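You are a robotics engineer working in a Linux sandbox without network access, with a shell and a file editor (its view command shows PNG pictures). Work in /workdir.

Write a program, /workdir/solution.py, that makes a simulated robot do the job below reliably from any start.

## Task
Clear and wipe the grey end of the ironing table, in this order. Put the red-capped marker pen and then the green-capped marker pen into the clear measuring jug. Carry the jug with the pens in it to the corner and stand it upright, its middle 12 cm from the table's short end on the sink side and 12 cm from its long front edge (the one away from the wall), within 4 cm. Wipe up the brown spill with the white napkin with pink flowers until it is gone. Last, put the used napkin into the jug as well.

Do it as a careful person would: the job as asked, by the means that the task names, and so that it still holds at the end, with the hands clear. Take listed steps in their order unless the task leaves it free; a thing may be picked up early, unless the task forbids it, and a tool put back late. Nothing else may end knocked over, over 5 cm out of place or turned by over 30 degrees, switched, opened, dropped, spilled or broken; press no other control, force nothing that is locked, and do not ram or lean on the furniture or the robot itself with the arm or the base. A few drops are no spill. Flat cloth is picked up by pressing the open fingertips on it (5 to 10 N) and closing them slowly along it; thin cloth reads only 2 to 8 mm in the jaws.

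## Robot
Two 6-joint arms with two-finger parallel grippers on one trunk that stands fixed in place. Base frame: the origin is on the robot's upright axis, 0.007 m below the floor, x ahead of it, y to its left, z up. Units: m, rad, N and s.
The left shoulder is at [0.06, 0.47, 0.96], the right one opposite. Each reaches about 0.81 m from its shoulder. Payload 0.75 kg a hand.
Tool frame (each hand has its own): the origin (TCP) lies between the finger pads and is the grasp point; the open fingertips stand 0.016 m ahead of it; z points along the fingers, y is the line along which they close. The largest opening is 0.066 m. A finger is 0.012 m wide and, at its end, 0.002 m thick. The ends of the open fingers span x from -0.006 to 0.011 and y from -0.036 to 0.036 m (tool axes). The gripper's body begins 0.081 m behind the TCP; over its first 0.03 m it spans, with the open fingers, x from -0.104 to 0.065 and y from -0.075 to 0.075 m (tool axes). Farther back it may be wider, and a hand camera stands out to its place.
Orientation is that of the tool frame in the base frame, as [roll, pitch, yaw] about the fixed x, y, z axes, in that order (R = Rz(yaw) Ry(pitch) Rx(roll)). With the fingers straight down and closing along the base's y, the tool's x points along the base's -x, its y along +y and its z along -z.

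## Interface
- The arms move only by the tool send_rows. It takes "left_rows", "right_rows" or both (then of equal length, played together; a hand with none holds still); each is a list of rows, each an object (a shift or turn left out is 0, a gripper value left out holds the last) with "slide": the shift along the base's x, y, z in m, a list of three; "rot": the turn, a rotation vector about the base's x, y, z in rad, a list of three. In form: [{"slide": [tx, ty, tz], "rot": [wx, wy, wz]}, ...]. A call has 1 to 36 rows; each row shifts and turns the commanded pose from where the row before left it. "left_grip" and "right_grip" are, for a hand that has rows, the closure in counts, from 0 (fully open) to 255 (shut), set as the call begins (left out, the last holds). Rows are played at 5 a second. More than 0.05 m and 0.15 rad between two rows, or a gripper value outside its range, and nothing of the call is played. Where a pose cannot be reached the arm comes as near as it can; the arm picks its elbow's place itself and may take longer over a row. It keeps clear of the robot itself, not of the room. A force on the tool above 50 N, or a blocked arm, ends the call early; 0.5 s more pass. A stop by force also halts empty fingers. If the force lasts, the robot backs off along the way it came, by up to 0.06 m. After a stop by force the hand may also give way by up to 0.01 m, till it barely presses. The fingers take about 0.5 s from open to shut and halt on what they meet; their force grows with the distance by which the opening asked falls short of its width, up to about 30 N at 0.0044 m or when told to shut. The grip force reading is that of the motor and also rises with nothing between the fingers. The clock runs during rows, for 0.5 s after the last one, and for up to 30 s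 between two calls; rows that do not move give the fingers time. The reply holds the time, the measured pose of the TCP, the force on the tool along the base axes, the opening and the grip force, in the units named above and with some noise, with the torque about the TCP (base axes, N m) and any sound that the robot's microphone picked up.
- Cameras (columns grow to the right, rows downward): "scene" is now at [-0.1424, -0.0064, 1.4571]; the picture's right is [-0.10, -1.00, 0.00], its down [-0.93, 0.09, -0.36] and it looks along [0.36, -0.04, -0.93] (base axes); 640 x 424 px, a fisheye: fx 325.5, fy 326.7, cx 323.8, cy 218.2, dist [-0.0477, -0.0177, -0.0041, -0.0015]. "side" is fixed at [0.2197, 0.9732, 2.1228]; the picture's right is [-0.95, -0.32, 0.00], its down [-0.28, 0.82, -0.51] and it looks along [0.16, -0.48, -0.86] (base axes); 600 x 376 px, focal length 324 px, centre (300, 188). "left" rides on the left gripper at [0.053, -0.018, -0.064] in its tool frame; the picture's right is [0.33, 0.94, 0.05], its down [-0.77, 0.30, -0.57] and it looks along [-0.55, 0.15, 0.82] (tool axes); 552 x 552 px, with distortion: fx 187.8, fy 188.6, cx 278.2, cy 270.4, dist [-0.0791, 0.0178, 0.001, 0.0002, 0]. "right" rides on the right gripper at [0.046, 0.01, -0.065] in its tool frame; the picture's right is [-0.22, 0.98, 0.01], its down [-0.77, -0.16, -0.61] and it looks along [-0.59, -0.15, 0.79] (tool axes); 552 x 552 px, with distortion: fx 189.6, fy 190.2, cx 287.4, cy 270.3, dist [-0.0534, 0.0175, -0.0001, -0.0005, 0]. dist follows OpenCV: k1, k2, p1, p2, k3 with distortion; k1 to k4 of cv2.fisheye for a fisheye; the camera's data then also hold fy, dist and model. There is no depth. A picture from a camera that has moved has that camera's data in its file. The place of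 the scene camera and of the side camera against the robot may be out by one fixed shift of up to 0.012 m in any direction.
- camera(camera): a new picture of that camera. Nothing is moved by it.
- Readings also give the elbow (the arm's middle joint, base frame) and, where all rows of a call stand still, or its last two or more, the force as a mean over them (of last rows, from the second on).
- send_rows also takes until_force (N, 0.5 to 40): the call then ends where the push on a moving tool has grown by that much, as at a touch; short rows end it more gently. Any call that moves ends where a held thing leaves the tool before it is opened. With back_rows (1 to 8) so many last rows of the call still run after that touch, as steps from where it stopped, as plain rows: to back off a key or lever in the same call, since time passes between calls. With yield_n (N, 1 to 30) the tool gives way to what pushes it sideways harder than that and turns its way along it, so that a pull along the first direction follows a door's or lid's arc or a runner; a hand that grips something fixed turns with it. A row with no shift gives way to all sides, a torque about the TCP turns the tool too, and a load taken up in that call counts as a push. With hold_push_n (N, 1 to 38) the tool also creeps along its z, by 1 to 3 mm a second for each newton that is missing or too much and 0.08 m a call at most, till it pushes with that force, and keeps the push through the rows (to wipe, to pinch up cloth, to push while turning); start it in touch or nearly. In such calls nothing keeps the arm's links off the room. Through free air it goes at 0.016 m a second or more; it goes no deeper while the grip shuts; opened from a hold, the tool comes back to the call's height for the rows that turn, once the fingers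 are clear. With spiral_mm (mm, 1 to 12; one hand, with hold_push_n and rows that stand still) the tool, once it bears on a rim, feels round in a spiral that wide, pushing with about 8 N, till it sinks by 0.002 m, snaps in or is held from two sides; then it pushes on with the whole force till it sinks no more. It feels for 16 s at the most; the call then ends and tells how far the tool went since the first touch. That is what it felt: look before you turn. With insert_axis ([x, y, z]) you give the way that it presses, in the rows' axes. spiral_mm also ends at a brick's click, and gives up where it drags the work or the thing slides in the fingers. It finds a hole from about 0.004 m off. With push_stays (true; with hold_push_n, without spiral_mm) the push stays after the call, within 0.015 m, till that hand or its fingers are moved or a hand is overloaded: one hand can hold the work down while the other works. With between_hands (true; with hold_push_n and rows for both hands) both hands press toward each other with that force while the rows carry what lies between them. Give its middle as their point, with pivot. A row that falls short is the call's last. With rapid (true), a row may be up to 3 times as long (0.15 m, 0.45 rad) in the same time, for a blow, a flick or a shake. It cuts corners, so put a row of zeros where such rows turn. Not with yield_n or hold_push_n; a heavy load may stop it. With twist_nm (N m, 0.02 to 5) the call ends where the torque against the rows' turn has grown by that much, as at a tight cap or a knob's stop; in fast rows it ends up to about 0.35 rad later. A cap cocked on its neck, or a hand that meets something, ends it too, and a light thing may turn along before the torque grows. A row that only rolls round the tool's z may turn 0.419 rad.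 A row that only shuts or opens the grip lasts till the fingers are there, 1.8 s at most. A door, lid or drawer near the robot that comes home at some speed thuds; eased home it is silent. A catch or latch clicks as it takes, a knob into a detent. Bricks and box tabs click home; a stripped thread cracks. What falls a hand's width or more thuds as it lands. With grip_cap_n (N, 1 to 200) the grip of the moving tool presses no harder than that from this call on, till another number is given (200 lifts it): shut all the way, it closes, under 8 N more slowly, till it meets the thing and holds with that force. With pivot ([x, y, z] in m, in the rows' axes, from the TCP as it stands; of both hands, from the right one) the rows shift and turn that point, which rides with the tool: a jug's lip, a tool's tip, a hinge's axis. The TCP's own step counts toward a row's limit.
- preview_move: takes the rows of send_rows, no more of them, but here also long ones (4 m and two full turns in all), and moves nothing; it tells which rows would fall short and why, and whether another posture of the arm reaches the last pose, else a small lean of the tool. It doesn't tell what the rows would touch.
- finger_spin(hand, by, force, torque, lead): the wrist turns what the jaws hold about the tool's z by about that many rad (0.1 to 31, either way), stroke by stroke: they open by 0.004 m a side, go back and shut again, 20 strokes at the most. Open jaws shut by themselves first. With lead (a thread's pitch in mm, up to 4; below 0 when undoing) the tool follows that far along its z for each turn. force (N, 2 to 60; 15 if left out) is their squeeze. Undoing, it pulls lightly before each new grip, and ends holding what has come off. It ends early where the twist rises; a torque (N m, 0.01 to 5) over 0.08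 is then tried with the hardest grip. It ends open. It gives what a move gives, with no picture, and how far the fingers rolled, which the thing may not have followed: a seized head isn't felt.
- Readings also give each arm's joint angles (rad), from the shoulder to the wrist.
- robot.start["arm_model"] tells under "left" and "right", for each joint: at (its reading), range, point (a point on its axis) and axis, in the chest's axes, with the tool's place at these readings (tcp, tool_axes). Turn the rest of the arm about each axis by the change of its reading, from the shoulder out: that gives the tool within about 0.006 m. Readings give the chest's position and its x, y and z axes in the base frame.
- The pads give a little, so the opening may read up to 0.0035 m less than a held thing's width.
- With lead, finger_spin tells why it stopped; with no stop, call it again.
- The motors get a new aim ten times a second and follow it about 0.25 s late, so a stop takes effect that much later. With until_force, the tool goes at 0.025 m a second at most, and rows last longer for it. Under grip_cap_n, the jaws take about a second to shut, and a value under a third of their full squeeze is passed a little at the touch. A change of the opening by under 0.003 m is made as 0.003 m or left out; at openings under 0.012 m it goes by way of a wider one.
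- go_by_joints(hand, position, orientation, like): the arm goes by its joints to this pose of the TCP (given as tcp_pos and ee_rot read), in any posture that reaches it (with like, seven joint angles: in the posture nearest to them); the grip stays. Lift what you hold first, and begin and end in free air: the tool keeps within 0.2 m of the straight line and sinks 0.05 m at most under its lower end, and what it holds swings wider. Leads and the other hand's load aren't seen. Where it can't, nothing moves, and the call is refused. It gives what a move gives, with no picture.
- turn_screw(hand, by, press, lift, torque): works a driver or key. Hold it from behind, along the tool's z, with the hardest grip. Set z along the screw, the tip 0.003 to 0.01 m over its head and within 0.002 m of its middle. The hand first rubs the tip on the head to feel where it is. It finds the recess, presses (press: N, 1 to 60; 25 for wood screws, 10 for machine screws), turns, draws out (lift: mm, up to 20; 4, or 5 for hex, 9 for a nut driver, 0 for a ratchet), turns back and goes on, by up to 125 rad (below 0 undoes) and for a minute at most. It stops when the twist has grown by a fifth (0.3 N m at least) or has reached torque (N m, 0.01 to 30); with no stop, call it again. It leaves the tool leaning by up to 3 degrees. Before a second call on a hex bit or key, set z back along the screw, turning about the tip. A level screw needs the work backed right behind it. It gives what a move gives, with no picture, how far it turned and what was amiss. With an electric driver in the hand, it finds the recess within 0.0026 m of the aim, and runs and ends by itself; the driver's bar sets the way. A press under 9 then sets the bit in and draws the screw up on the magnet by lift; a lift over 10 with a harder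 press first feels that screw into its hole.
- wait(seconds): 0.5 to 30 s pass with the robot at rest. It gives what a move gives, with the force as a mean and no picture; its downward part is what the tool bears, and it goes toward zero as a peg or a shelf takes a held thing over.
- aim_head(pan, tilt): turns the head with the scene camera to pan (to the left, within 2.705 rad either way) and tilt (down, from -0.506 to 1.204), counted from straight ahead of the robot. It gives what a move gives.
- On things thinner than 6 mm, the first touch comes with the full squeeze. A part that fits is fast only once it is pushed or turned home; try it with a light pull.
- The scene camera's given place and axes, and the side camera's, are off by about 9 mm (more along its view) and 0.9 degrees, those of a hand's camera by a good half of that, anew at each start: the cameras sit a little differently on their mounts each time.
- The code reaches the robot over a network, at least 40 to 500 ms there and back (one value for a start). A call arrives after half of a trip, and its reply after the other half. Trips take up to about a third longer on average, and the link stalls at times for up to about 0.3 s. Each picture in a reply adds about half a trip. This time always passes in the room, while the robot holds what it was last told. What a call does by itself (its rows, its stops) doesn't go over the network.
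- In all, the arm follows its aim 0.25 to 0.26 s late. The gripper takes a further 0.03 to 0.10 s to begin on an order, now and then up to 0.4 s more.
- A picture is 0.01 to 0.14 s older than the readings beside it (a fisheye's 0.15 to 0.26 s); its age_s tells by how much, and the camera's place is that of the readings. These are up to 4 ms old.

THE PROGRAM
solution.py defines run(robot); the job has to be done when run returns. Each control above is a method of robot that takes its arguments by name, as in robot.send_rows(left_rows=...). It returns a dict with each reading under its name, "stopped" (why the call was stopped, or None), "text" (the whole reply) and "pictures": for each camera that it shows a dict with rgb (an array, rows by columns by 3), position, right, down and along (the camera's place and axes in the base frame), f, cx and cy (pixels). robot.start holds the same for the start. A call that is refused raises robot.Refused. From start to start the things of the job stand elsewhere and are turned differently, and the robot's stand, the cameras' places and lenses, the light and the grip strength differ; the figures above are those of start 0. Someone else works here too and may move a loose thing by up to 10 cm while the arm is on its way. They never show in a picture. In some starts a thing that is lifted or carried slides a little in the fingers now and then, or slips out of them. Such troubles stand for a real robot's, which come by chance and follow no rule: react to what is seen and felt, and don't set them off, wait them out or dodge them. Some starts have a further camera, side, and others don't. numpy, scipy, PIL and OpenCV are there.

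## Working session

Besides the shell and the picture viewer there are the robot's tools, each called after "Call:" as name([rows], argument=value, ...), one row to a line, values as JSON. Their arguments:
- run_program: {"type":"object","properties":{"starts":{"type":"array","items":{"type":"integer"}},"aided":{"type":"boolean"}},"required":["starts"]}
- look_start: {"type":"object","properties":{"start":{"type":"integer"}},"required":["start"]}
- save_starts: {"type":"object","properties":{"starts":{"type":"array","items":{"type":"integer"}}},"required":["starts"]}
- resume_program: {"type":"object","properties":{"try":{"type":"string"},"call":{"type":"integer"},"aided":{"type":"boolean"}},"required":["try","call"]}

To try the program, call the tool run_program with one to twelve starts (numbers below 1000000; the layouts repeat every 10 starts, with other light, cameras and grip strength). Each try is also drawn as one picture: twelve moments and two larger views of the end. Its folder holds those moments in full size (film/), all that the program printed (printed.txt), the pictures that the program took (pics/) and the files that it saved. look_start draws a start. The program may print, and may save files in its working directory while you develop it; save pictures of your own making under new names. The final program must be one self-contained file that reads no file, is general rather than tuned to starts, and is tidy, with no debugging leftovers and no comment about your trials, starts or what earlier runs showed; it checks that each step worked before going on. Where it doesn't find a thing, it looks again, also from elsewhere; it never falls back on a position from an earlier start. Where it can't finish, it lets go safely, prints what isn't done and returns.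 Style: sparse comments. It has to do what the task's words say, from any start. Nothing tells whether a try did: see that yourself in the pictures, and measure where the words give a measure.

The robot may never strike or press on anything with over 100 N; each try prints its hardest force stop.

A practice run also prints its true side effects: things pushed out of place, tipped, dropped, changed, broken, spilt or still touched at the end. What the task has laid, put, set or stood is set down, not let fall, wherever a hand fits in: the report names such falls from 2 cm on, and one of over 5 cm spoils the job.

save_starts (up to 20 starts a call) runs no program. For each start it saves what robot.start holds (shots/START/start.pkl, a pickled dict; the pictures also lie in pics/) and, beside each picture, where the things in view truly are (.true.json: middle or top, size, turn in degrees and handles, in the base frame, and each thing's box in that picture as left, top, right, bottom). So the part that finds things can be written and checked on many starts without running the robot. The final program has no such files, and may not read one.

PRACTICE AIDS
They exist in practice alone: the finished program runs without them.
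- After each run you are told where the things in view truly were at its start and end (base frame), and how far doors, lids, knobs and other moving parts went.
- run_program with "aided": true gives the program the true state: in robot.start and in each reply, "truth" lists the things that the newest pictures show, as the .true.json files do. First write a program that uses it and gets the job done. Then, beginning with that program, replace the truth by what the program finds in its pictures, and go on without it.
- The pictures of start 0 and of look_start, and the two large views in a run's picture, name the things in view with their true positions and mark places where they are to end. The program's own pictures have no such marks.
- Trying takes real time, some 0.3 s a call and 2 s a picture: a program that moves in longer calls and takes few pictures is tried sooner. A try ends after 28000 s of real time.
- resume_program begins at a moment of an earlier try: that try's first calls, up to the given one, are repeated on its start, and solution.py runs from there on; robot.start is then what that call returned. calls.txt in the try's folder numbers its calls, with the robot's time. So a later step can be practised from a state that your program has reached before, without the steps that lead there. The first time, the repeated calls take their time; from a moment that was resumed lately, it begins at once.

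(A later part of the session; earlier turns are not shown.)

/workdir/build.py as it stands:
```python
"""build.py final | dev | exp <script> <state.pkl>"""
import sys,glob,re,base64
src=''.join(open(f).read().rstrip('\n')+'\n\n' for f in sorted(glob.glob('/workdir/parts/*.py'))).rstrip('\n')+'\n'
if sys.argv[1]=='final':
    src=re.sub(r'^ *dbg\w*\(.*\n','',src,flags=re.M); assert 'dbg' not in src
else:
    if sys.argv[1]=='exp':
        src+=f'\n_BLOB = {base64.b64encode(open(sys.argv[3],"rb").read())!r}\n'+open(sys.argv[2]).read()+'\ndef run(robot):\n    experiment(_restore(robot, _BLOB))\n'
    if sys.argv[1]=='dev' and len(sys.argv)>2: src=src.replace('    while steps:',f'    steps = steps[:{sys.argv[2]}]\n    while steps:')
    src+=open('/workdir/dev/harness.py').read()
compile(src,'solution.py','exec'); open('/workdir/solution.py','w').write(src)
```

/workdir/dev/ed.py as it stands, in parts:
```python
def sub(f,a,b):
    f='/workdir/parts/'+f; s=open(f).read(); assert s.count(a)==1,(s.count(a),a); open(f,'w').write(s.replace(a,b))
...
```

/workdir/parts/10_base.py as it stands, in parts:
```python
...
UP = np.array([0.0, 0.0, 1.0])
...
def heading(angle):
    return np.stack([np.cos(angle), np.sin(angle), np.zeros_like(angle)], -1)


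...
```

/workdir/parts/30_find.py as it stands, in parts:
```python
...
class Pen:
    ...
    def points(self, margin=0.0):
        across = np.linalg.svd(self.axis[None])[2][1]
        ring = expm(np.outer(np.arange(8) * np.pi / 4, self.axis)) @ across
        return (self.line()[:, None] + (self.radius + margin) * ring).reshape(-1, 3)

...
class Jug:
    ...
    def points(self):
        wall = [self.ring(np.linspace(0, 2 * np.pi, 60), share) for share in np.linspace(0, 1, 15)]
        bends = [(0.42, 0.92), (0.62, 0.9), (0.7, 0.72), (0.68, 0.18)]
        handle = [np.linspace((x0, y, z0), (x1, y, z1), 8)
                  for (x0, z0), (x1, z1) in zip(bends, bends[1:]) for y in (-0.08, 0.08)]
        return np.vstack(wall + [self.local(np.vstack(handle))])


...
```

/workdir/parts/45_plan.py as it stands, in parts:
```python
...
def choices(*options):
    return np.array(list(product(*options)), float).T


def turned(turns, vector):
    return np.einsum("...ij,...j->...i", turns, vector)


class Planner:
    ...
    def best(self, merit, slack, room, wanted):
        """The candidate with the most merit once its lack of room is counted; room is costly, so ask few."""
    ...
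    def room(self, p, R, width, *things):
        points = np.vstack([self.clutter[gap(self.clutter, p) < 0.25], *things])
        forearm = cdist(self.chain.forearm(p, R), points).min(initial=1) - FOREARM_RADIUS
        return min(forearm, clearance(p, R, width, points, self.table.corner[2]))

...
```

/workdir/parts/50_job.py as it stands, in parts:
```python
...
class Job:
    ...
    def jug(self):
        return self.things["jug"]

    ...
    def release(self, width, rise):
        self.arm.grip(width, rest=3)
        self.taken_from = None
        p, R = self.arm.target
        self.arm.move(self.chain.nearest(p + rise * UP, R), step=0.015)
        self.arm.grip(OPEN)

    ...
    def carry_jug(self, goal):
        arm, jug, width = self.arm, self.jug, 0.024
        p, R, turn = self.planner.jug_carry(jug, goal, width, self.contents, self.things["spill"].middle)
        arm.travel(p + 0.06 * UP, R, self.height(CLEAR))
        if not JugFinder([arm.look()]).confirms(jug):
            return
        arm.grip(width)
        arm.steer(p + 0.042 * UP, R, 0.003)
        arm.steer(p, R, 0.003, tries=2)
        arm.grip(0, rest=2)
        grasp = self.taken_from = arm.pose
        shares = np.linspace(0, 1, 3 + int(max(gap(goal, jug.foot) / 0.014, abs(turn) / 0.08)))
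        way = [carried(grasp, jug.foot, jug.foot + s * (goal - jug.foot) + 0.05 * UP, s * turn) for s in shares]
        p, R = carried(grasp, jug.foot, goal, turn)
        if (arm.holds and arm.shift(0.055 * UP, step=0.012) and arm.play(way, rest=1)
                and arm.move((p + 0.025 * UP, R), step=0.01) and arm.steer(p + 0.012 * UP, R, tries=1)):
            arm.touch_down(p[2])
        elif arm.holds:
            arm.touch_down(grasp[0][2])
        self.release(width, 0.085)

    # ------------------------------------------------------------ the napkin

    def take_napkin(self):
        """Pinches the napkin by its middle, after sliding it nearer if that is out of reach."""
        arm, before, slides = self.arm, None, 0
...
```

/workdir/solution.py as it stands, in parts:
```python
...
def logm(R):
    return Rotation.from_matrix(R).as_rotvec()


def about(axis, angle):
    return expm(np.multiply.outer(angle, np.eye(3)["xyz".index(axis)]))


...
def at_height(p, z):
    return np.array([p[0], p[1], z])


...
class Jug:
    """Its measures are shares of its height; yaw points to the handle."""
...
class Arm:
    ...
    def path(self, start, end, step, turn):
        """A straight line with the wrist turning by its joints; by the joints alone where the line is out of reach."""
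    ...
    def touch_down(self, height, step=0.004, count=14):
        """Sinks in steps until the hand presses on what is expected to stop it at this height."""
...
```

```bash
cd /workdir && cat parts/30_find.py
```

```text
# ---------------------------------------------------------------- colours and maps

def ramp(x, low, high):
    return np.clip((x - low) / (high - low), 0, 1).astype(np.float32)


def blur(image, sigma):
    return cv2.GaussianBlur(image.astype(np.float32), (0, 0), sigma)


def log_colour(view):
    return np.log(blur(view.rgb, 0.7) + 10)


def stack(views, images, points):
    values, seen = zip(*(v.sample(points, image) for v, image in zip(views, images)))
    return np.array(values), np.array(seen)


def consensus(values, seen, share=0.5):
    """For each cell, this quantile of the views that show it; 0 where none does."""
    seen = seen.reshape(seen.shape + (1,) * (values.ndim - seen.ndim))
    rank = (share * np.maximum(seen.sum(0) - 1, 0)).astype(int)
    chosen = np.take_along_axis(np.sort(np.where(seen, values, np.inf), 0), rank[None], 0)[0]
    return np.where(seen.any(0), chosen, 0).astype(np.float32)


def blobs(mask):
    """The connected parts of a mask, largest first."""
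    count, labels, stats, _ = cv2.connectedComponentsWithStats(mask.astype(np.uint8))
    return [labels == k for k in sorted(range(1, count), key=lambda k: -stats[k, cv2.CC_STAT_AREA])[:40]]


def peaks(score, count=3):
    cells = map(tuple, np.argwhere(score == ndimage.maximum_filter(score, 15)))
    return sorted(cells, key=lambda cell: -score[cell])[:count]


def climb(score, start, steps):
    start = np.array(start, float)
    best = minimize(lambda x: -score(x), start, method="Nelder-Mead", options={
        "initial_simplex": np.vstack([start, start + np.diag(steps)]), "xatol": 5e-4, "fatol": 1e-3, "maxfev": 160})
    return -best.fun, best.x


class Palette:
    """How much each pixel looks like a thing's colour, judged against the table's grey."""

    def __init__(self, grey):
        self.grey = grey

    def tones(self, view):
        return np.moveaxis(log_colour(view) - self.grey, -1, 0)

    def red(self, view):
        r, g, b = self.tones(view)
        return ramp(r - np.maximum(g, b), 0.25, 0.55) * ramp(r + g - 2 * b, 0.35, 0.65) * ramp(r, -0.1, 0.25)

    def green(self, view):
        r, g, b = self.tones(view)
        return ramp(g - r, 0.22, 0.45) * ramp(g - b, 0.15, 0.3)

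    def white(self, view):
        tones = self.tones(view)
        return ramp(tones.min(0), 0.25, 0.55) * ramp(np.ptp(tones, axis=0), 0.45, 0.3)

    def pink(self, view):
        r, g, b = self.tones(view)
        return ramp(r - g, 0.15, 0.35) * ramp(b - g, -0.15, -0.03)

    def cloth(self, view):
        """All that may be the napkin, lit, shaded or stained."""
        r, g, b = self.tones(view)
        return ((r > 0.4) | (g - b > 0.09) | (self.pink(view) > 0.5)).astype(np.float32)

    def brown(self, view):
        r, g, b = self.tones(view)
        return ramp(r - b, 0.08, 0.4) * ramp(g - b, 0.0, 0.12) * ramp(r, 0.35, 0.2)

    def folds(self, view):
        """The patches of cloth that are large enough to be the napkin at close range."""
        like = cv2.morphologyEx(self.cloth(view), cv2.MORPH_OPEN, np.ones((5, 5)))
        large = [blob for blob in blobs(like) if blob.sum() > 0.07 * view.focal.prod()]
        return sum(large, 0 * like)


# ---------------------------------------------------------------- the table

ROUNDED_EDGE = 0.005
GREY_END = 0.68


@dataclass
class Table:
    corner: np.ndarray
    to_sink: np.ndarray
    to_wall: np.ndarray

    def point(self, from_end, from_front):
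        return self.corner - from_end * self.to_sink + from_front * self.to_wall

    def inset(self, p):
        return np.minimum((self.corner - p) @ self.to_sink, (p - self.corner) @ self.to_wall)

    def at_grey_end(self, p):
        return (self.inset(p) > 0) & ((self.corner - p) @ self.to_sink < GREY_END)


def find_table(views, centre, shoulder):
    """The table's front corner on the sink side, and the colour of its grey cover."""
    grid = Grid(centre, 0.69, 0.003)
    colours, seen = stack(views, [log_colour(v) for v in views], grid.points)
    middle = consensus(colours, seen)
    scatter = consensus(norm(colours - middle, axis=-1), seen, 0.7)
    near = (seen.sum(0) >= 5) & (gap(grid.points, shoulder) < gap(centre, shoulder))
    grey = np.median(middle[near & (scatter <= np.median(scatter[near]))], 0)
    edges, plain = 0, []
    for colour, shown in zip(colours, seen):
        tone = blur(colour - grey, 1)
        slope = (np.gradient(tone, axis=1) + 1j * np.gradient(tone, axis=0)).mean(-1)
        edges += ndimage.binary_erosion(shown, iterations=5) * slope**2 / (abs(slope)**2 + 0.025**2)
        plain.append(ramp(abs(tone.mean(-1)), 0.5, 0.3) * ramp(np.ptp(tone, axis=-1), 0.13, 0.06))
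    edges /= seen.sum(0) + 1
    cover = consensus(np.array(plain), seen, 0.35)
    best, span = (0.15, None), np.arange(-230, 231) * grid.step
    for angle in bearing(centre - shoulder) + np.radians(np.arange(-50, 50, 0.5)):
        wall, sink = heading(angle), heading(angle - np.pi / 2)
        points = centre - span[:, None] * sink + span[:, None, None] * wall
        cells = grid.cell(points)
        line, top = lookup((edges * np.exp(-2j * angle)).real.astype(np.float32), cells), lookup(cover, cells)
        score = 1
        for across, sign, length in ((0, 1, 161), (1, -1, 81)):
            drop = np.roll(top, -5, across) * (1 - 0.7 * np.roll(top, 5, across))
            score = score * ndimage.uniform_filter1d(sign * line * drop, length, 1 - across, mode="constant",
                                                     origin=-(length // 2)).clip(0)**0.5
        peak = np.unravel_index(score.argmax(), score.shape)
        if score[peak] > best[0]:
            best = score[peak], Table(points[peak] + ROUNDED_EDGE * (sink - wall), sink, wall)
    dbg("table score", best[0])
    return best[1], grey


def cover_marks(views, table):
    """Points of the grey cover, at the heights where the views agree on its mottling."""
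    grid = Grid(table.point(0.28, 0.16), 0.33, 0.003)
    images = [log_colour(v).mean(-1) for v in views]
    lifts, agreement = np.arange(-0.02, 0.0201, 0.002), []
    for lift in lifts:
        total = squares = 0
        for value, seen in zip(*stack(views, images, grid.points + lift * UP)):
            detail = blur(value, 1) - blur(value, 4)
            calm = ndimage.binary_erosion(seen & (abs(detail) < 0.07), iterations=4)
            total, squares = total + detail * calm, squares + detail**2 * calm
        agreement.append(blur(total**2 - squares, 8) / (blur(squares, 8) + 1e-4))
    agreement, points = np.array(agreement)[:, ::8, ::8], grid.points[::8, ::8]
    weight = (agreement - 0.9 * agreement.max(0)).clip(1e-9)
    points = points + (np.tensordot(lifts, weight, 1) / weight.sum(0))[..., None] * UP
    clear = agreement.max(0) - np.maximum(agreement[0], agreement[-1]) > 0.5
    return points[clear & (table.inset(points) > 0.03)]


def find_clutter(views, palette, table, known, marks):
    """Points round whatever bulky thing stands on the table, apart from the known points."""
    grid = Grid(table.point(0.4, 0.4), 0.4, 0.004)
    tones = consensus(*stack(views, [log_colour(v) - palette.grey for v in views], grid.points))
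    strange = ((np.ptp(tones, axis=-1) > 0.16) | (tones.mean(-1) > 0.4)) & (table.inset(grid.points) > 0.02)
    strange &= cKDTree(known[:, :2]).query(grid.points[..., :2])[0] > 0.015
    strange = cv2.morphologyEx(strange.astype(np.uint8), cv2.MORPH_CLOSE, grid.disc(0.008))
    points = [np.zeros((0, 3))]
    for blob in blobs(cv2.morphologyEx(strange, cv2.MORPH_OPEN, grid.disc(0.028))):
        heights = marks[lookup(blob.astype(np.uint8), grid.cell(marks)[None])[0] > 0, 2] - table.corner[2]
        height = np.percentile(heights, 80) + 0.005 if len(heights) >= 5 else 0.13
        outline = cv2.findContours(blob.astype(np.uint8), cv2.RETR_EXTERNAL, cv2.CHAIN_APPROX_NONE)[0][0][::3, 0]
        points += [grid.point(outline) + z * UP for z in np.arange(height, 0.02, -0.03)]
        points.append(grid.points[::7, ::7][blob[::7, ::7]] + height * UP)
        dbg("clutter", blob.sum(), len(heights), height)
    return np.vstack(points)


# ---------------------------------------------------------------- pens

@dataclass
class Pen:
    middle: np.ndarray
    axis: np.ndarray
    length: float

    @property
    def radius(self):
        return 0.066 * self.length

    def line(self, start=-0.5, end=0.5):
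        return self.middle + np.linspace(start, end, 15)[:, None] * self.length * self.axis

    def points(self, margin=0.0):
        across = np.linalg.svd(self.axis[None])[2][1]
        ring = expm(np.outer(np.arange(8) * np.pi / 4, self.axis)) @ across
        return (self.line()[:, None] + (self.radius + margin) * ring).reshape(-1, 3)

    def seen_from(self, p, R):
        return Pen((self.middle - p) @ R, self.axis @ R, self.length)


def find_pen(views, palette, colour, around, reach):
    """A lying pen with this cap; its axis points to the cap."""
    grid = Grid(around + 0.01 * UP, reach, 0.002)
    cap, seen = stack(views, [getattr(palette, colour)(v) for v in views], grid.points)
    white, _ = stack(views, [palette.white(v) for v in views], grid.points)
    maps = np.dstack([consensus(cap, seen), consensus(white, seen)])
    along, across = np.arange(-0.59, 0.6, 0.02), np.array([-0.1, -0.04, 0, 0.04, 0.1])
    on_cap, on_barrel = (along > 0.13) & (along < 0.5), (along > -0.42) & (along < 0.1)

    def score(x):
        spots = x[3] * (along[:, None] * heading(x[2]) + across[:, None, None] * heading(x[2] + np.pi / 2))
        values = lookup(maps, grid.cell(at_height(x, 0) + spots))
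        c, w = (values[1:4].mean(0) - 0.6 * values[[0, 4]].mean(0)).T
        body = (c - w.clip(0))[on_cap].mean(), (w - c.clip(0))[on_barrel].mean()
        return (0.5 * min(body) + 0.25 * sum(body) + 0.1 * c[abs(along + 0.46) < 0.04].mean()
                - 0.25 * (c + w)[abs(along) > 0.5].mean())

    guesses = []
    for blob in blobs(cv2.erode(maps[..., 0], grid.disc(0.003)) > 0.4):
        spot = grid.points[blob].mean(0)
        guesses.append(max(([*(spot - 0.043 * heading(a))[:2], a, 0.138] for a in np.arange(0, 6.28, 0.1)), key=score))
    fits = [climb(score, x, [0.004, 0.004, 0.06, 0.01]) for x in sorted(guesses, key=score)[-3:]]
    quality, x = max(fits, key=lambda fit: fit[0], default=(0, None))
    dbg("pen", colour, quality, x)
    if quality < 0.5 or not 0.1 < x[3] < 0.18:
        return None
    return Pen(at_height(x, around[2] + 0.063 * x[3]), heading(x[2]), 0.955 * x[3])


def pen_in_place(view, palette, colour, pen):
    shares = []
    for line, tone in ((pen.line(0.18, 0.45), getattr(palette, colour)), (pen.line(-0.36, 0.05), palette.white)):
        value, seen = view.sample(line[None] + 0.5 * pen.radius * UP, cv2.dilate(tone(view), np.ones((7, 7))))
        shares.append((value[seen].sum() + 1) / (seen.sum() + 1))
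    dbg("pen in place", shares)
    return min(shares) > 0.5


# ---------------------------------------------------------------- the jug

@dataclass
class Jug:
    """Its measures are shares of its height; yaw points to the handle."""
    foot: np.ndarray
    height: float
    yaw: float
    BASE, RIM = 0.331, 0.407

    @property
    def middle(self):
        return self.foot + self.height / 2 * UP

    @property
    def top(self):
        return self.foot + self.height * UP

    def radius(self, share=1.0):
        return self.height * (self.BASE + share * (self.RIM - self.BASE))

    def ring(self, angles, share=1.0):
        spout = 0.08 * self.height * np.exp(-(wrap(angles - self.yaw - np.pi) / 0.33)**2) * share**6
        return self.foot + share * self.height * UP + (self.radius(share) + spout)[..., None] * heading(angles)

    def local(self, points):
        return self.foot + self.height * np.asarray(points) @ about("z", self.yaw).T

    def inside(self, step=0.004):
        span = np.arange(-self.radius(), self.radius(), step)
        cells = np.stack(np.meshgrid(span, span, np.arange(JUG_FLOOR, 1.05 * self.height, step)), -1).reshape(-1, 3)
        return self.foot + cells[gap(cells, 0) < self.radius(cells[:, 2] / self.height) - step]

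    def points(self):
        wall = [self.ring(np.linspace(0, 2 * np.pi, 60), share) for share in np.linspace(0, 1, 15)]
        bends = [(0.42, 0.92), (0.62, 0.9), (0.7, 0.72), (0.68, 0.18)]
        handle = [np.linspace((x0, y, z0), (x1, y, z1), 8)
                  for (x0, z0), (x1, z1) in zip(bends, bends[1:]) for y in (-0.08, 0.08)]
        return np.vstack(wall + [self.local(np.vstack(handle))])


class JugFinder:
    """The clear jug shows as a pale disc on the table, a bright line of a rim and a pale handle."""
    ANGLES = np.linspace(0, 2 * np.pi, 72, endpoint=False)
    OFFSETS = np.mgrid[-40:41, -40:41][::-1]

    def __init__(self, views):
        self.views, self.images = views, [log_colour(v).mean(-1) for v in views]

    def evidence(self, points, measure):
        values, seen = stack(self.views, self.images, points)
        seen = seen.all(1)
        return (measure(*np.swapaxes(values, 0, 1)) * seen).sum((0, -1)) / (seen.sum((0, -1)) + 0.2 * seen.shape[-1])

    def base(self, jug):
        rings = jug.ring(self.ANGLES, 0.02) + np.array([-0.003, 0.003])[:, None, None] * heading(self.ANGLES)
        return self.evidence(rings, lambda inner, outer: ((inner - outer) / 0.12).clip(-1, 1))

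    def rim(self, jug, width=0.004):
        rings = jug.ring(self.ANGLES) + np.array([-width, 0, width])[:, None, None] * heading(self.ANGLES)
        return self.evidence(rings, lambda inner, on, outer: ((2 * on - inner - outer) / 0.24).clip(-1, 1))

    def handle(self, jug):
        lines = [[(x, y, 0.89) for x in np.linspace(0.46, 0.62, 8)] for y in (-0.12, -0.04, 0.04, 0.12)]
        return self.evidence(jug.local(lines), lambda a, b, c, d: (np.minimum(b - a, c - d) / 0.1).clip(-0.5, 1))

    def overhead(self, grid):
        values, seen = stack(self.views, self.images, grid.points)
        seen = ndimage.binary_erosion(seen, np.ones((1, 9, 9)))
        return values, seen / (seen.sum(0) + 0.5)

    def by_base(self, around, reach, heights):
        grid = Grid(around, reach, 0.002)
        values, weight = self.overhead(grid)
        dy, dx = np.gradient(np.array([blur(v, 1) for v in values]), axis=(1, 2))
        slopes = (np.array([dx, dy]) * weight / (np.hypot(dx, dy) + 0.02)).sum(1)
        distance, scores = norm(self.OFFSETS, axis=0), []
        for height in heights:
            ring = np.exp(-(distance - Jug.BASE * height / grid.step)**2)
            kernels = -self.OFFSETS * ring / np.maximum(distance, 1) / ring.sum()
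            scores.append(sum(cv2.filter2D(s, -1, k, borderType=cv2.BORDER_CONSTANT) for s, k in zip(slopes, kernels)))
        which = np.argmax(scores, 0)
        return [Jug(grid.points[cell], heights[which[cell]], 0.0) for cell in peaks(np.max(scores, 0))]

    def by_rim(self, around, reach, height):
        grid = Grid(around + height * UP, reach, 0.002)
        values, weight = self.overhead(grid)
        lines = np.array([((blur(v, 0.7) - blur(v, 2)) / 0.03).clip(-1, 1) for v in values])
        ring = np.exp(-(norm(self.OFFSETS, axis=0) - Jug.RIM * height / grid.step)**2)
        score = cv2.filter2D((lines * weight).sum(0), -1, ring, borderType=cv2.BORDER_CONSTANT)
        return [Jug(grid.points[cell] - height * UP, height, 0.0) for cell in peaks(score)]

    def fit(self, jug, sized):
        def shaped(x):
            return Jug(at_height(x, jug.foot[2]), jug.height if sized else x[3], x[2])

        def turned():
            return max((replace(jug, yaw=a) for a in self.ANGLES), key=lambda j: self.handle(j) + 4 * self.rim(j))

        def score(x):
            return 0.6 * self.rim(shaped(x), width) + 0.35 * self.base(shaped(x)) + 0.05 * self.handle(shaped(x))

        for width in (0.008, 0.004):
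            jug, count = turned(), 3 if sized else 4
            quality, x = climb(score, [*jug.foot[:2], jug.yaw, jug.height][:count], [0.002, 0.002, 0.05, 0.003][:count])
            jug = shaped(x)
        return max(quality, 0.9 * self.rim(jug)), jug

    def confirms(self, jug):
        nudges = [np.array([x, y, 0]) for x, y in product(np.linspace(-0.004, 0.004, 5), repeat=2)]
        rim = max(self.rim(replace(jug, foot=jug.foot + nudge)) for nudge in nudges)
        dbg("jug in place", rim)
        return rim > 0.29

    def find(self, around, reach, height=None):
        guesses = self.by_base(around, reach, [height] if height else np.arange(0.115, 0.185, 0.004))
        if height:
            guesses = guesses[:2] + self.by_rim(around, reach, height)[:2]
        fits = [self.fit(jug, bool(height)) for jug in guesses]
        quality, jug = max(fits, key=lambda fit: fit[0])
        dbg("jug", np.array([f[0] for f in fits]), jug, self.rim(jug), self.base(jug), self.handle(jug))
        return jug if quality > 0.35 and self.rim(jug) > 0.25 else None


def find_contents(views, palette, jug):
    """The points in the jug that look like a pen from every side, and the caps' colours among them."""
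    points = jug.inside()
    tones, seen = stack(views, [np.dstack([palette.red(v), palette.green(v), palette.white(v)]) for v in views],
                        points[:, None])
    solid = (seen.sum(0) >= 2) & (consensus(tones.sum(-1), seen, 0) > 0.5)
    counts = (((tones > 0.5) & seen[..., None]).sum(0)[solid] >= 2).sum(0)
    dbg("contents", solid.sum(), counts)
    return points[solid[:, 0]], [colour for colour, count in zip(("red", "green"), counts) if count >= 12]


# ---------------------------------------------------------------- napkin and spill

@dataclass
class Patch:
    """Something flat, as the points of the table that it covers."""
    points: np.ndarray

    @property
    def middle(self):
        return self.points.mean(0)


def find_napkin(views, palette, table, around, reach):
    """The largest patch of cloth on the table in which pale and pink are mixed."""
    def tones(view):
        pale = ramp(np.ptp(palette.tones(view), axis=0), 0.42, 0.3) * (1 - palette.pink(view))
        return np.dstack([palette.cloth(view), palette.cloth(view) * pale, palette.pink(view)])

    grid = Grid(around + 0.003 * UP, reach, 0.003)
    values, seen = stack(views, [tones(v) for v in views], grid.points)
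    cloth = (blur(consensus(values[..., 0], seen), 0.8) > 0.45) & table.at_grey_end(grid.points)
    pale, pink = (cloth * (values[..., k] * seen).sum(0) / np.maximum(seen.sum(0), 1) for k in (1, 2))
    whole = cv2.morphologyEx(cloth.astype(np.uint8), cv2.MORPH_OPEN, grid.disc(0.015))
    for patch in blobs(whole & (blur(pink, 10) > 0.025) & (blur(pale, 10) > 0.2)):
        dbg("napkin", pink[patch].mean(), pale[patch].mean(), patch.sum() * grid.step**2)
        if pink[patch].mean() > 0.06 and pale[patch].mean() > 0.45 and patch.sum() * grid.step**2 > 0.005:
            return Patch(grid.points[ndimage.binary_fill_holes(patch)])
    return None


def napkin_in_place(view, palette, napkin):
    value, seen = view.sample(napkin.points[::5, None], palette.cloth(view))
    dbg("napkin in place", (value[seen] > 0.3).mean(), seen.mean())
    return (value[seen] > 0.3).sum() > 0.8 * seen.sum()


def find_spill(views, palette, table, around, reach):
    grid = Grid(around, reach, 0.002)
    brown = consensus(*stack(views, [palette.brown(v) for v in views], grid.points))
    dark = consensus(*stack(views, [palette.tones(v)[1] for v in views], grid.points)) < -0.15
    wet = ((blur(brown, 1) > 0.5) & dark & (table.inset(grid.points) > 0.01)).astype(np.uint8)
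    patches = blobs(cv2.morphologyEx(wet, cv2.MORPH_OPEN, grid.disc(0.008)))
    dbg("spill", [p.sum() for p in patches[:3]])
    return Patch(grid.points[patches[0]]) if patches and patches[0].sum() * grid.step**2 > 0.001 else None


def find_drops(views, palette, spots):
    """Those of these points of the table that look brown wherever they show, and those that show nowhere."""
    brown, seen = stack(views, [cv2.dilate(palette.brown(v), np.ones((3, 3))) for v in views], spots[:, None])
    dbg("drops", (consensus(brown, seen, 0) > 0.4).sum(), "hidden", 1 - seen.any(0).mean())
    return spots[consensus(brown, seen, 0)[:, 0] > 0.4], spots[~seen.any(0)[:, 0]]


def find_folds(views, palette, jug):
    """The share of the jug that the napkin seems to fill, and the ways in which it hangs out over the rim."""
    images, ways = [palette.folds(v) for v in views], heading(JugFinder.ANGLES)
    inside, over = (consensus(*stack(views, images, points[:, None]), 0)[:, 0] > 0.5
                    for points in (jug.inside(0.008), jug.top + 0.003 * UP + (jug.radius() + 0.007) * ways))
    dbg("folds", inside.mean(), np.flatnonzero(over))
    return inside.mean(), ways[over]


def spot_napkin(view, around):
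    """The napkin's rough place in a distant picture: where small pink spots lie thickest on white."""
    grid = Grid(around, 1.1, 0.005)
    colours = log_colour(view)
    tones, seen = view.sample(grid.points, colours - np.median(colours[view.rgb.min(-1) > 20], 0))
    redness, light = tones[..., 0] - tones[..., 1], tones[..., 1].copy()
    ground_redness = cv2.morphologyEx(redness, cv2.MORPH_OPEN, grid.disc(0.03))
    ground_light = cv2.morphologyEx(light, cv2.MORPH_CLOSE, grid.disc(0.03))
    spots = ramp(redness - ground_redness, 0.08, 0.25) * ramp(ground_light - light, 0.1, 0.3)
    score = blur(spots * ramp(abs(ground_redness), 0.25, 0.15) * ramp(ground_light, -0.1, 0.15) * seen, 12)
    dbg("napkin spot", score.max(), score[gap(grid.points, grid.points.reshape(-1, 3)[score.argmax()]) > 0.25].max())
    return grid.points[blobs(score > 0.7 * score.max())[0]].mean(0) if score.max() > 0.12 else None
```

```bash
cd /workdir && cat parts/40_arm.py parts/45_plan.py; cat dev/harness.py; cat dev/ed.py
```

```text
# ---------------------------------------------------------------- the arm

SAG = 0.04


class Arm:
    """Moves the left hand to true poses."""

    def __init__(self, robot):
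        self.robot = robot
        self.chain = Chain(robot.start)
        self.note(robot.start)
        self.aim, self.shut = self.read_pose, False

    def note(self, reply):
        self.read_pose = (np.array(reply["left_tcp_pos"], float),
                          Rotation.from_euler("xyz", reply["left_ee_rot"]).as_matrix())
        self.width = float(reply["left_gripper_width"])

    @property
    def pose(self):
        return self.chain.as_true(*self.read_pose)

    @property
    def target(self):
        return self.chain.as_true(*self.aim)

    @property
    def holds(self):
        return self.shut and self.width > 0.0008

    def play(self, poses, rest=0, **options):
        """Sends the aim through these true poses; False if it was cut short."""
        aims = [self.chain.as_read(*pose) for pose in poses]
        aims += [aims[-1] if aims else self.aim] * rest
        for k in range(0, len(aims), 36):
            part = aims[k:k + 36]
            rows = [{"slide": (p - p0).tolist(), "rot": logm(R @ R0.T).tolist()}
                    for (p0, R0), (p, R) in zip([self.aim] + part, part)]
            reply = self.robot.send_rows(left_rows=rows, **options)
            self.note(reply)
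            if reply["stopped"] or "out of reach" in reply["text"]:
                # After a stop the robot aims so that the sagging arm rests where it is.
                p, R = self.read_pose
                self.aim = p + bool(reply["stopped"]) * SAG * gap(p, self.chain.shoulder)**2 * UP, R
                return False
            self.aim = part[-1]
        return True

    def path(self, start, end, step, turn):
        """A straight line with the wrist turning by its joints; by the joints alone where the line is out of reach."""
        q0, q1 = self.chain.joints(*start), self.chain.joints(*end)
        count = 1
        while True:
            shares = np.linspace(0, 1, count + 1)
            places, turns = map(np.array, zip(*(self.chain.pose(q0 + s * (q1 - q0)) for s in shares)))
            line = np.linspace(places[0], places[-1], count + 1)
            slack = self.chain.slack(line, turns)
            if slack.min() >= min(0, slack[0], slack[-1]) - 0.02:
                places = line
            over = max(norm(np.diff(places, axis=0), axis=1).max() / step,
                       norm(logm(turns[1:] @ np.swapaxes(turns[:-1], 1, 2)), axis=1).max() / turn)
            if over <= 1:
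                return list(zip(places, turns))[1:]
            count = max(count + 1, int(count * over))

    def move(self, *poses, step=0.03, turn=0.13, rest=0, **options):
        stops = [self.target, *poses]
        return self.play([pose for a, b in zip(stops, stops[1:]) for pose in self.path(a, b, step, turn)],
                         rest, **options)

    def shift(self, by, **options):
        p, R = self.target
        return self.move((p + by, R), **options)

    def steer(self, p, R, within=0.002, tries=3, **options):
        """Moves the aim on by what the soft joints have left undone."""
        for _ in range(tries):
            (at, facing), (aim, turn) = self.pose, self.target
            if norm(p - at) < within and norm(logm(R @ facing.T)) < 0.02:
                break
            if not self.move((p + (aim - at).clip(-0.025, 0.025), R @ facing.T @ turn), step=0.012, rest=1, **options):
                return False
        return True

    def touch_down(self, height, step=0.004, count=14):
        """Sinks in steps until the hand presses on what is expected to stop it at this height."""
        for _ in range(count):
            before = self.pose[0][2]
            if not self.shift(-step * UP):
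                return False
            now = self.pose[0][2]
            signs = int(before - now < 0.4 * step) + int(now < height + 0.005)
            if now - self.target[0][2] > (0.02, 0.013, 0.0055)[signs]:
                dbg("touch", (now - height) * 1e3, (now - self.target[0][2]) * 1e3)
                return True
        return False

    def travel(self, p, R, height, **options):
        """Goes up to this height, across and down."""
        up, down = self.chain.ascent(*self.pose, height), self.chain.ascent(p, R, height)
        return self.move(*up[1:], *down[::-1], rest=1, **options)

    def grip(self, width, rest=1, **options):
        self.shut = width == 0
        return self.play([], rest, left_grip=int(np.clip(round(255 * (1 - width / OPEN)), 0, 255)), **options)

    def look(self):
        picture = self.robot.camera(camera="left")["pictures"]["left"]
        return HandView(picture, self.chain, self.read_pose, self.width)

    def look_from(self, p, R):
        self.move(self.chain.nearest(p, R), rest=1)
        return self.look()


# ---------------------------------------------------------------- choosing poses

PEEK_TILT = 0.25


def choices(*options):
    return np.array(list(product(*options)), float).T


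def turned(turns, vector):
    return np.einsum("...ij,...j->...i", turns, vector)


class Planner:
    AROUND = np.radians(np.arange(0, 360, 10))

    def __init__(self, chain, table, clutter):
        self.chain, self.table, self.clutter = chain, table, clutter

    def best(self, merit, slack, room, wanted):
        """The candidate with the most merit once its lack of room is counted; room is costly, so ask few."""
        merit = merit + 2 * np.minimum(slack, 0.12)
        winner, most = None, -np.inf
        for k in [k for k in np.argsort(-merit) if slack[k] >= 0][:3000]:
            if merit[k] <= most:
                break
            free = room(k)
            if free > 0 and merit[k] - max(0, 1 - free / wanted) > most:
                winner, most = k, merit[k] - max(0, 1 - free / wanted)
        if winner is None:
            raise Trouble("no pose within reach leaves room for the hand")
        dbg("   plan", most, "slack", slack[winner], "room", room(winner))
        return winner

    def room(self, p, R, width, *things):
        points = np.vstack([self.clutter[gap(self.clutter, p) < 0.25], *things])
        forearm = cdist(self.chain.forearm(p, R), points).min(initial=1) - FOREARM_RADIUS
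        return min(forearm, clearance(p, R, width, points, self.table.corner[2]))

    def pen_grasp(self, pen, width, others):
        """By one end, with the fingers slanting along it, so that it can be turned nearly upright."""
        way, inset, tilt, roll, lean = choices((-1, 1), (0.022, 0.034, 0.05), (0.7, 0.6, 0.45), (0, np.pi),
                                               np.linspace(-0.5, 0.5, 11))
        along = way[:, None] * pen.axis
        R = pointing(bearing(along), tilt, roll, lean)
        spot = pen.middle - along * (pen.length / 2 - inset)[:, None]
        back = (tip_drop(R, 2 * pen.radius) - pen.radius) / -R[:, 2, 2]
        p = spot - back[:, None] * R[:, :, 2]
        merit = 2 * tilt - 0.3 * (roll > 0) - 15 * inset - 2 * abs(lean) - 0.3 * (self.table.inset(spot) < 0.01)
        slack = np.minimum(self.chain.slack(p, R), self.chain.slack(p + 0.04 * UP, R))
        k = self.best(merit, slack, lambda k: min(self.room(p[k] + z * UP, R[k], width, others) for z in (0, 0.05)), 0.012)
        dbg("   pen grasp", way[k], inset[k], tilt[k], roll[k], lean[k])
        return p[k], R[k], replace(pen, axis=along[k])

    def pen_drop(self, held, jug, width, contents):
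        """The pose at which the held pen, given in the tool frame, stands on the jug's bottom."""
        azimuth, slant, side, offset, hover = choices(self.AROUND, np.linspace(0.1, 0.7, 7), np.linspace(-0.3, 0.3, 5),
                                                      np.linspace(-0.2, 0.8, 6), (0.002, 0.008))
        upright = about("y", -np.arctan2(held.axis[0], held.axis[2]))
        R = pointing(azimuth, slant, np.pi * (held.axis[0] > 0), side) @ upright
        play = jug.radius(0) - held.radius - 0.004
        foot = jug.foot + (offset * play)[:, None] * heading(azimuth) + (0.07 * side)[:, None] * heading(azimuth + np.pi / 2)
        p = foot + (JUG_FLOOR + hover + held.radius * np.sin(slant))[:, None] * UP - turned(R, held.line()[-1])
        spare = play - gap(foot, jug.foot)
        merit = 40 * np.minimum(spare, 0.012) - 0.5 * abs(side) - 0.2 * abs(slant - 0.35) - 25 * hover
        if len(contents):
            body = p + np.array([turned(R, point) for point in held.line()[::3]])
            way_in = body[-1] + np.linspace(0, jug.height, 7)[:, None, None] * UP
            distance = cKDTree(contents).query(np.vstack([body, way_in]), distance_upper_bound=held.radius)[0]
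            merit -= 1.5 * (1 - distance / held.radius).clip(0).mean(0)
        slack = np.minimum(self.chain.slack(p, R), self.chain.slack(p + (jug.height + 0.015) * UP, R))
        wall = jug.points()
        k = self.best(merit, np.where(spare < 0, -1, slack), lambda k: self.room(p[k], R[k], width, wall), 0.015)
        dbg("   pen drop", wrap(azimuth[k] - self.chain.azimuth(jug.foot)), slant[k], side[k], offset[k], spare[k])
        return p[k], R[k]

    def jug_carry(self, jug, goal, width, contents, away_from):
        """A pinch of the rim, and the turn that the jug makes on its way to the goal."""
        angle, tilt, roll, turn = choices(self.AROUND, np.linspace(-0.6, 0.6, 9), (0, np.pi), np.linspace(-2.4, 2.4, 13))
        R = pointing(angle + np.pi / 2, tilt, roll, Jug.RIM - Jug.BASE)
        p = jug.ring(angle, 1 - 0.016 / jug.height) - 0.001 * heading(angle)
        poses = [carried((p, R), jug.foot, jug.foot + s * (goal - jug.foot) + z * UP, s * turn)
                 for s, z in ((0, 0), (0, 0.06), (0.33, 0.04), (0.67, 0.04), (1, 0.06), (1, 0))]
        slack = np.min([self.chain.slack(*pose) for pose in poses], 0)
        rolls = np.array([self.chain.joints(*pose)[:, 5] for pose in poses])
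        from_handle = abs(wrap(angle - jug.yaw))
        slack[(abs(np.diff(rolls, axis=0)).max(0) > 2) | (from_handle < 0.7) | (from_handle > 2.3)] = -1
        facing = np.cos(jug.yaw + turn - bearing(away_from - goal))
        merit = -0.8 * abs(tilt) - 0.1 * abs(turn) - 0.5 * np.maximum(facing, -0.2)
        handle = jug.points()[gap(jug.points(), jug.foot) > 0.5 * jug.height]
        k = self.best(merit, slack, lambda k: self.room(p[k], R[k], width, handle, contents), 0.015)
        dbg("   jug carry", wrap(angle[k] - self.chain.azimuth(jug.foot)), tilt[k], roll[k], turn[k])
        return p[k], R[k], turn[k]

    def cloth_pinch(self, cloth, others):
        """Both fingertips level on the cloth, as near to its middle as the arm reaches."""
        spots, tree = cloth.points[::max(1, len(cloth.points) // 500)], cKDTree(cloth.points)
        which, swing, tilt = choices(range(len(spots)), (-0.8, -0.4, 0, 0.4, 0.8), np.linspace(0, 0.7, 8))
        spots = spots[which.astype(int)]
        R = pointing(self.chain.azimuth(spots) + swing, tilt)
        p = spots + (self.table.corner[2] - spots[:, 2] + tip_drop(R, OPEN))[:, None] * UP
        around = [0.04 * R[:, :, 1], -0.04 * R[:, :, 1], *0.025 * heading(self.AROUND[::9])]
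        off_cloth = np.max([tree.query(spots + d)[0] for d in around], 0)
        merit = -20 * gap(spots, cloth.middle) - tilt**2 - 0.2 * abs(swing) - 60 * np.maximum(off_cloth - 0.003, 0)
        slack = np.minimum(self.chain.slack(p, R), self.chain.slack(p + 0.03 * UP, R)) - 0.02
        slack[self.table.inset(spots) < 0.04] = -1
        k = self.best(merit, slack, lambda k: self.room(p[k], R[k], OPEN, others), 0.015)
        dbg("   cloth pinch", gap(spots[k], cloth.middle), gap(spots[k], self.chain.shoulder), swing[k], tilt[k], off_cloth[k])
        return p[k], R[k]

    def cloth_slide(self, p, R, way, others):
        """Where the pressing hand ends when it draws the cloth along this way, righting itself as it comes."""
        share, righting, swing = choices(np.linspace(0, 1, 6), np.linspace(0, 0.5, 6), np.linspace(-0.4, 0.4, 5))

        def poses(done):
            turns = about("z", done * swing) @ R @ about("y", done * righting)
            return p + done * share[:, None] * way + (tip_drop(turns, OPEN) - tip_drop(R, OPEN))[:, None] * UP, turns

        stages = poses(0.5), poses(1)
        margin = min(0.01, self.room(p, R, OPEN, others) / 2)
        k = self.best(2 * share - righting - abs(swing), self.chain.slack(*stages[1]),
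                      lambda k: min(self.room(q[k], turns[k], OPEN, others) for q, turns in stages) - margin, 0.008)
        dbg("   cloth slide", share[k], righting[k], swing[k])
        return stages[1][0][k], stages[1][1][k]

    def peek(self, view, points, height, others):
        """A pose over the bare table at this height from which the points fall into the free part of this view."""
        angle, distance, roll = choices(self.AROUND[::2], np.linspace(0.04, 0.34, 7), np.linspace(-1.2, 1.2, 5))
        p = at_height(points.mean(0), height) + distance[:, None] * heading(angle)
        R = pointing(self.chain.azimuth(p), PEEK_TILT, roll)
        at, facing = view.tool
        uv = view.pixels(at + (points[::len(points) // 100 + 1] - p[:, None]) @ R @ facing.T)
        shown = ramp(lookup(cv2.distanceTransform(view.free, cv2.DIST_L2, 3), uv), 0, 20).mean(1)
        bare = np.minimum(self.table.inset(p), cKDTree(np.vstack([self.clutter, others])[:, :2]).query(p[:, :2])[0])
        merit = shown - 0.8 * distance - 0.1 * abs(roll) - 10 * np.maximum(0.05 - bare, 0)
        k = self.best(merit, self.chain.slack(p, R), lambda k: 1, 1)
        dbg("   peek", shown[k], distance[k], roll[k], self.table.inset(p[k]))
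        return p[k], R[k]

    def strokes(self, stain, jug):
        """Poses that come in from the side away from the jug and go to and fro over the stain, where there is room."""
        middle, wall = stain.middle, jug.points()
        along = heading(bearing(jug.foot - middle))
        axes = np.array([along, np.cross(UP, along)])
        extent = (stain.points - middle) @ axes.T
        (back, right), (ahead, left) = extent.min(0) - (0.025, 0.005), extent.max(0) + (0.015, 0.005)
        lanes = np.linspace(right, left, int(np.ceil((left - right) / 0.035)) + 1)
        turns = [(back - 0.03, 0), (ahead, 0)]
        for n, lane in enumerate(lanes):
            turns += [(ahead, lane), (back, lane)][::(-1)**n]
        turns.append((-turns[-1][0] / 2, 0))
        track = middle + np.vstack([np.linspace(a, b, int(norm(np.subtract(b, a)) / 0.018) + 1, endpoint=False)
                                    for a, b in zip(turns, turns[1:])]) @ axes
        swing, tilt, roll = choices(np.linspace(-1.6, 1.6, 9), np.linspace(0, 0.6, 5), np.linspace(-1.6, 1.6, 9))
        R = pointing(self.chain.azimuth(middle) + swing, tilt, roll)
        to_tcp = tip_drop(R, 0)[:, None] * UP - TIP * R[:, :, 2] * (1, 1, 0)
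        home = middle - 0.03 * along - 0.02 * self.table.to_wall
        outline = track[(track @ heading(self.AROUND[::4]).T).argmax(0)]

        def drawn_in(spot, k):
            for q in np.linspace(spot, home, int(gap(spot, home) / 0.006) + 2):
                if self.chain.slack(q + to_tcp[k], R[k]) >= 0 and self.room(q + to_tcp[k], R[k], 0.004, wall) > 0.018:
                    return q
            return None

        best, least = None, np.inf
        effort = 0.012 * tilt + 0.001 * abs(roll) + 0.0005 * abs(swing)
        for k in np.argsort(effort):
            cost = effort[k]
            for spot in [home, *outline]:
                q = drawn_in(spot, k) if cost < least else None
                cost += np.inf if q is None else gap(q, spot) / len(outline)
            if cost < least:
                best, least = k, cost
        if best is None:
            raise Trouble("the hand has no room at the spill")
        spots = [q for q in (drawn_in(spot, best) for spot in track) if q is not None]
        dbg("   strokes", swing[best], tilt[best], roll[best], least, len(track), len(spots), cdist(stain.points, spots).min(1).max())
        return [(q + to_tcp[best], R[best]) for q in spots]

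    def stuffing(self, jug, width, side=None):
        """The hand deep in the jug's mouth; given a side, with the fingertips as far over to it as there is room."""
        aside, side = ([0], heading(0.0)) if side is None else (np.linspace(0, 1, 4), side)
        depth, offset, lean, tilt, roll = choices(np.linspace(0.008, 0.043, 6), aside, aside, (0, 0.2),
                                                  np.linspace(-1.6, 1.6, 9))
        p = jug.top - depth[:, None] * UP + 0.03 * offset[:, None] * side
        R = expm(0.4 * lean[:, None] * np.cross(side, UP)) @ pointing(self.chain.azimuth(jug.foot), tilt, roll)
        merit, wall = 20 * depth + 0.6 * offset - 0.1 * lean - tilt - 0.1 * abs(roll), jug.points()
        slack = np.minimum(self.chain.slack(p, R), self.chain.slack(p + 0.08 * UP, R))
        k = self.best(merit, slack, lambda k: self.room(p[k], R[k], width, wall), 0.01)
        dbg("   stuffing", depth[k], offset[k], lean[k], tilt[k], roll[k])
        return p[k], R[k]


def carried(pose, start, end, turn):
    """The hand's pose once what it holds has gone from start to end and turned about the upright."""
    swing = about("z", turn)
    return end + turned(swing, pose[0] - start), swing @ pose[1]


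import pickle as _pk, time as _time, traceback as _tb
np.set_printoptions(precision=4, suppress=True, linewidth=200)
_LOG = []
_F = open('dbg.txt', 'w')
def dbg(*a):
    print(f'[{len(_LOG)-1}]', *[round(float(x), 4) if isinstance(x, (float, np.floating)) else x for x in a], file=_F, flush=True)
class _Rob:
    def __init__(s, r):
        s._r = r; s.start = r.start; s.Refused = r.Refused; _LOG.append(('start', {}, r.start))
    def __getattr__(s, n):
        if n.startswith('_'): raise AttributeError(n)
        def f(**k):
            t = _time.time(); o = getattr(s._r, n)(**k); _LOG.append((n, k, o))
            if n == 'camera': pass
            elif 'left_tcp_pos' in o:
                extra = [l for l in o['text'].split('\n') if not l.startswith(('time', 'left_', 'right', 'chest', 'head pan', 'left joints allow'))]
                dbg('  ', n.replace('send_rows', ''), len(k.get('left_rows', [])), np.sum([r['slide'] for r in k.get('left_rows', [])], 0).round(3), {a: b for a, b in k.items() if a != 'left_rows'} or '', 't', o['time'], o['left_tcp_pos'], 'F', o['left_force'], 'w', o['left_gripper_width'], o['left_grasp_force'], o['stopped'] or '', extra or '')
            return o
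        return f
_run = run
def run(robot):
    try:
        _run(_Rob(robot))
    except BaseException:
        dbg(_tb.format_exc()); raise
    finally:
        _pk.dump(_LOG, open('log.pkl', 'wb'))
def _plain(v):
    if isinstance(v, dict): return {k: _plain(x) for k, x in v.items()}
    if type(v).__name__ in ('Table', 'Palette', 'Jug', 'Pen', 'Patch'): return ('@', type(v).__name__, dict(vars(v)))
    return v
def _unplain(v):
    if isinstance(v, dict): return {k: _unplain(x) for k, x in v.items()}
    if isinstance(v, tuple) and len(v) == 3 and isinstance(v[0], str) and v[0] == '@': return globals()[v[1]](**v[2])
    return v
def dbg_state(job):
    s = _plain({k: v for k, v in vars(job).items() if k not in ('robot', 'arm', 'chain', 'planner', 'views')})
    _pk.dump((s, job.chain.errors, job.chain.lean, job.arm.aim, job.planner.clutter, {k: _START.get(k, _LOG[0][-1].get(k)) for k in ('arm_model', 'chest position')}), open(f'state{len(_LOG)-1}.pkl', 'wb'))
    dbg('STATE saved')
_START = {}
def _restore(robot, blob):
    import base64
    s, e, lean, aim, clutter, st = _pk.loads(base64.b64decode(blob)); _START.update(st)
    robot.start = {**robot.start, **robot.wait(seconds=0.5), **st}
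    job = Job(robot); vars(job).update(_unplain(s)); job.chain.errors, job.chain.lean, job.arm.aim = e, lean, aim
    job.planner = Planner(job.chain, job.table, clutter)
    return job

def dbg_shots(job, cams=('scene', 'side')):
    for c in cams:
        try: o = job.robot.camera(camera=c)
        except job.robot.Refused: continue
        for t in o.get('truth') or []:
            if 'napkin' in t['name'] and c == cams[0]: dbg('   NAP', t.get('centre'), t.get('own_corners'), t.get('top_z'), t.get('lies_open'))
def sub(f,a,b):
    f='/workdir/parts/'+f; s=open(f).read(); assert s.count(a)==1,(s.count(a),a); open(f,'w').write(s.replace(a,b))
def between(f,a,z,b):
    f='/workdir/parts/'+f; s=open(f).read(); assert s.count(a)==1,(s.count(a),a); i=s.index(a); j=s.index(z,i+1) if z else len(s); open(f,'w').write(s[:i]+b+s[j:])
```

```bash
cd /workdir && python - <<'E'
import sys; sys.path.insert(0,'dev')
from ed import *
sub('50_job.py','''            arm.touch_down(grasp[0][2])
        self.release(width, 0.085)
''','''            arm.touch_down(grasp[0][2])
        at, facing = arm.pose
        turn = logm(facing @ grasp[1].T)[2]
        foot = at + about("z", turn) @ (jug.foot - grasp[0])
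        self.things["jug"] = Jug(at_height(foot, jug.foot[2]), jug.height, jug.yaw + turn)
        self.release(width, 0.085)
''')
E
python build.py final && python -m pyflakes solution.py; awk 'length>120' solution.py; python - <<'E'
import ast,re
s=open('/workdir/solution.py').read()
t=ast.parse(s)
names=set()
for n in ast.walk(t):
    if isinstance(n,(ast.FunctionDef,ast.ClassDef)): names.add(n.name)
    if isinstance(n,(ast.Import,ast.ImportFrom)): names|={a.asname or a.name for a in n.names}
for n in t.body:
    if isinstance(n,ast.Assign): names|={x.id for x in n.targets if isinstance(x,ast.Name)}
print([n for n in names if len(re.findall(r'\b'+n+r'\b',s))<2])
E
python build.py dev; ls runs | tail -12; cat dev/mock.py
```

```text
        k = self.best(merit, slack, lambda k: min(self.room(p[k] + z * UP, R[k], width, others) for z in (0, 0.05)), 0.012)
        foot = jug.foot + (offset * play)[:, None] * heading(azimuth) + (0.07 * side)[:, None] * heading(azimuth + np.pi / 2)
        angle, tilt, roll, turn = choices(self.AROUND, np.linspace(-0.6, 0.6, 9), (0, np.pi), np.linspace(-2.4, 2.4, 13))
        known = [thing.points if isinstance(thing, Patch) else thing.points() for thing in self.things.values() if thing]
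[]
013_start0
013_start1
013_start2
013_start3
013_start4
013_start5
013_start6
013_start7
013_start8
013_start9
014_start3
015_start4
"""mock.py run_dir : smoke-test solution.py with an ideal arm that starts at the end of that run's log"""
import sys,pickle,runpy,os,numpy as np
from scipy.spatial.transform import Rotation as Ro
log=pickle.load(open(sys.argv[1]+'/log.pkl','rb')); 
if len(sys.argv)>2: log=log[:int(sys.argv[2])+1]
last=[e[-1] for e in log if 'left_tcp_pos' in e[-1]][-1]; pics={}
for e in pickle.load(open('/workdir/runs/005_start7/log.pkl','rb'))[:1]+log: pics.update(e[-1]['pictures'])
class M:
    class Refused(Exception): pass
    def __init__(s): s.start=dict(last); s.o=dict(last)
    def wait(s,**k): return dict(s.o)
    aim_head=wait
    def camera(s,camera): return {'pictures':pics,'text':''}
    def send_rows(s,left_rows,left_grip=None,**k):
        p=np.array(s.o['left_tcp_pos']); R=Ro.from_euler('xyz',s.o['left_ee_rot']); assert 0<len(left_rows)<=36
        for r in left_rows:
            assert np.linalg.norm(r['slide'])<=.05 and np.linalg.norm(r['rot'])<=.15,r
            p=p+r['slide']; R=Ro.from_rotvec(r['rot'])*R
        s.o.update(left_tcp_pos=p.round(4).tolist(),left_ee_rot=R.as_euler('xyz').tolist())
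        if left_grip is not None: s.o['left_gripper_width']=max(.002,.066*(1-left_grip/255))
        return dict(s.o)
os.makedirs('/tmp/mock',exist_ok=True); os.chdir('/tmp/mock'); runpy.run_path('/workdir/solution.py')['run'](M()); print('mock ok')
python3.13: No module named pyflakes
```

```bash
cd /workdir && python - <<'E'
import sys; sys.path.insert(0,'dev')
from ed import *
sub('45_plan.py','''        k = self.best(merit, slack, lambda k: min(self.room(p[k] + z * UP, R[k], width, others) for z in (0, 0.05)), 0.012)
''','''        k = self.best(merit, slack,
                      lambda k: min(self.room(p[k] + z * UP, R[k], width, others) for z in (0, 0.05)), 0.012)
''')
sub('45_plan.py','''        foot = jug.foot + (offset * play)[:, None] * heading(azimuth) + (0.07 * side)[:, None] * heading(azimuth + np.pi / 2)
''','''        foot = jug.foot + turned(about("z", azimuth), np.c_[offset * play, 0.07 * side, 0 * side])
''')
sub('45_plan.py','''        angle, tilt, roll, turn = choices(self.AROUND, np.linspace(-0.6, 0.6, 9), (0, np.pi), np.linspace(-2.4, 2.4, 13))
''','''        angle, tilt, roll, turn = choices(self.AROUND, np.linspace(-0.6, 0.6, 9), (0, np.pi),
                                          np.linspace(-2.4, 2.4, 13))
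''')
sub('50_job.py','''        known = [thing.points if isinstance(thing, Patch) else thing.points() for thing in self.things.values() if thing]
''','''        known = [one.points if isinstance(one, Patch) else one.points() for one in self.things.values() if one]
''')
E
python build.py dev
```

```text
(no output)
```

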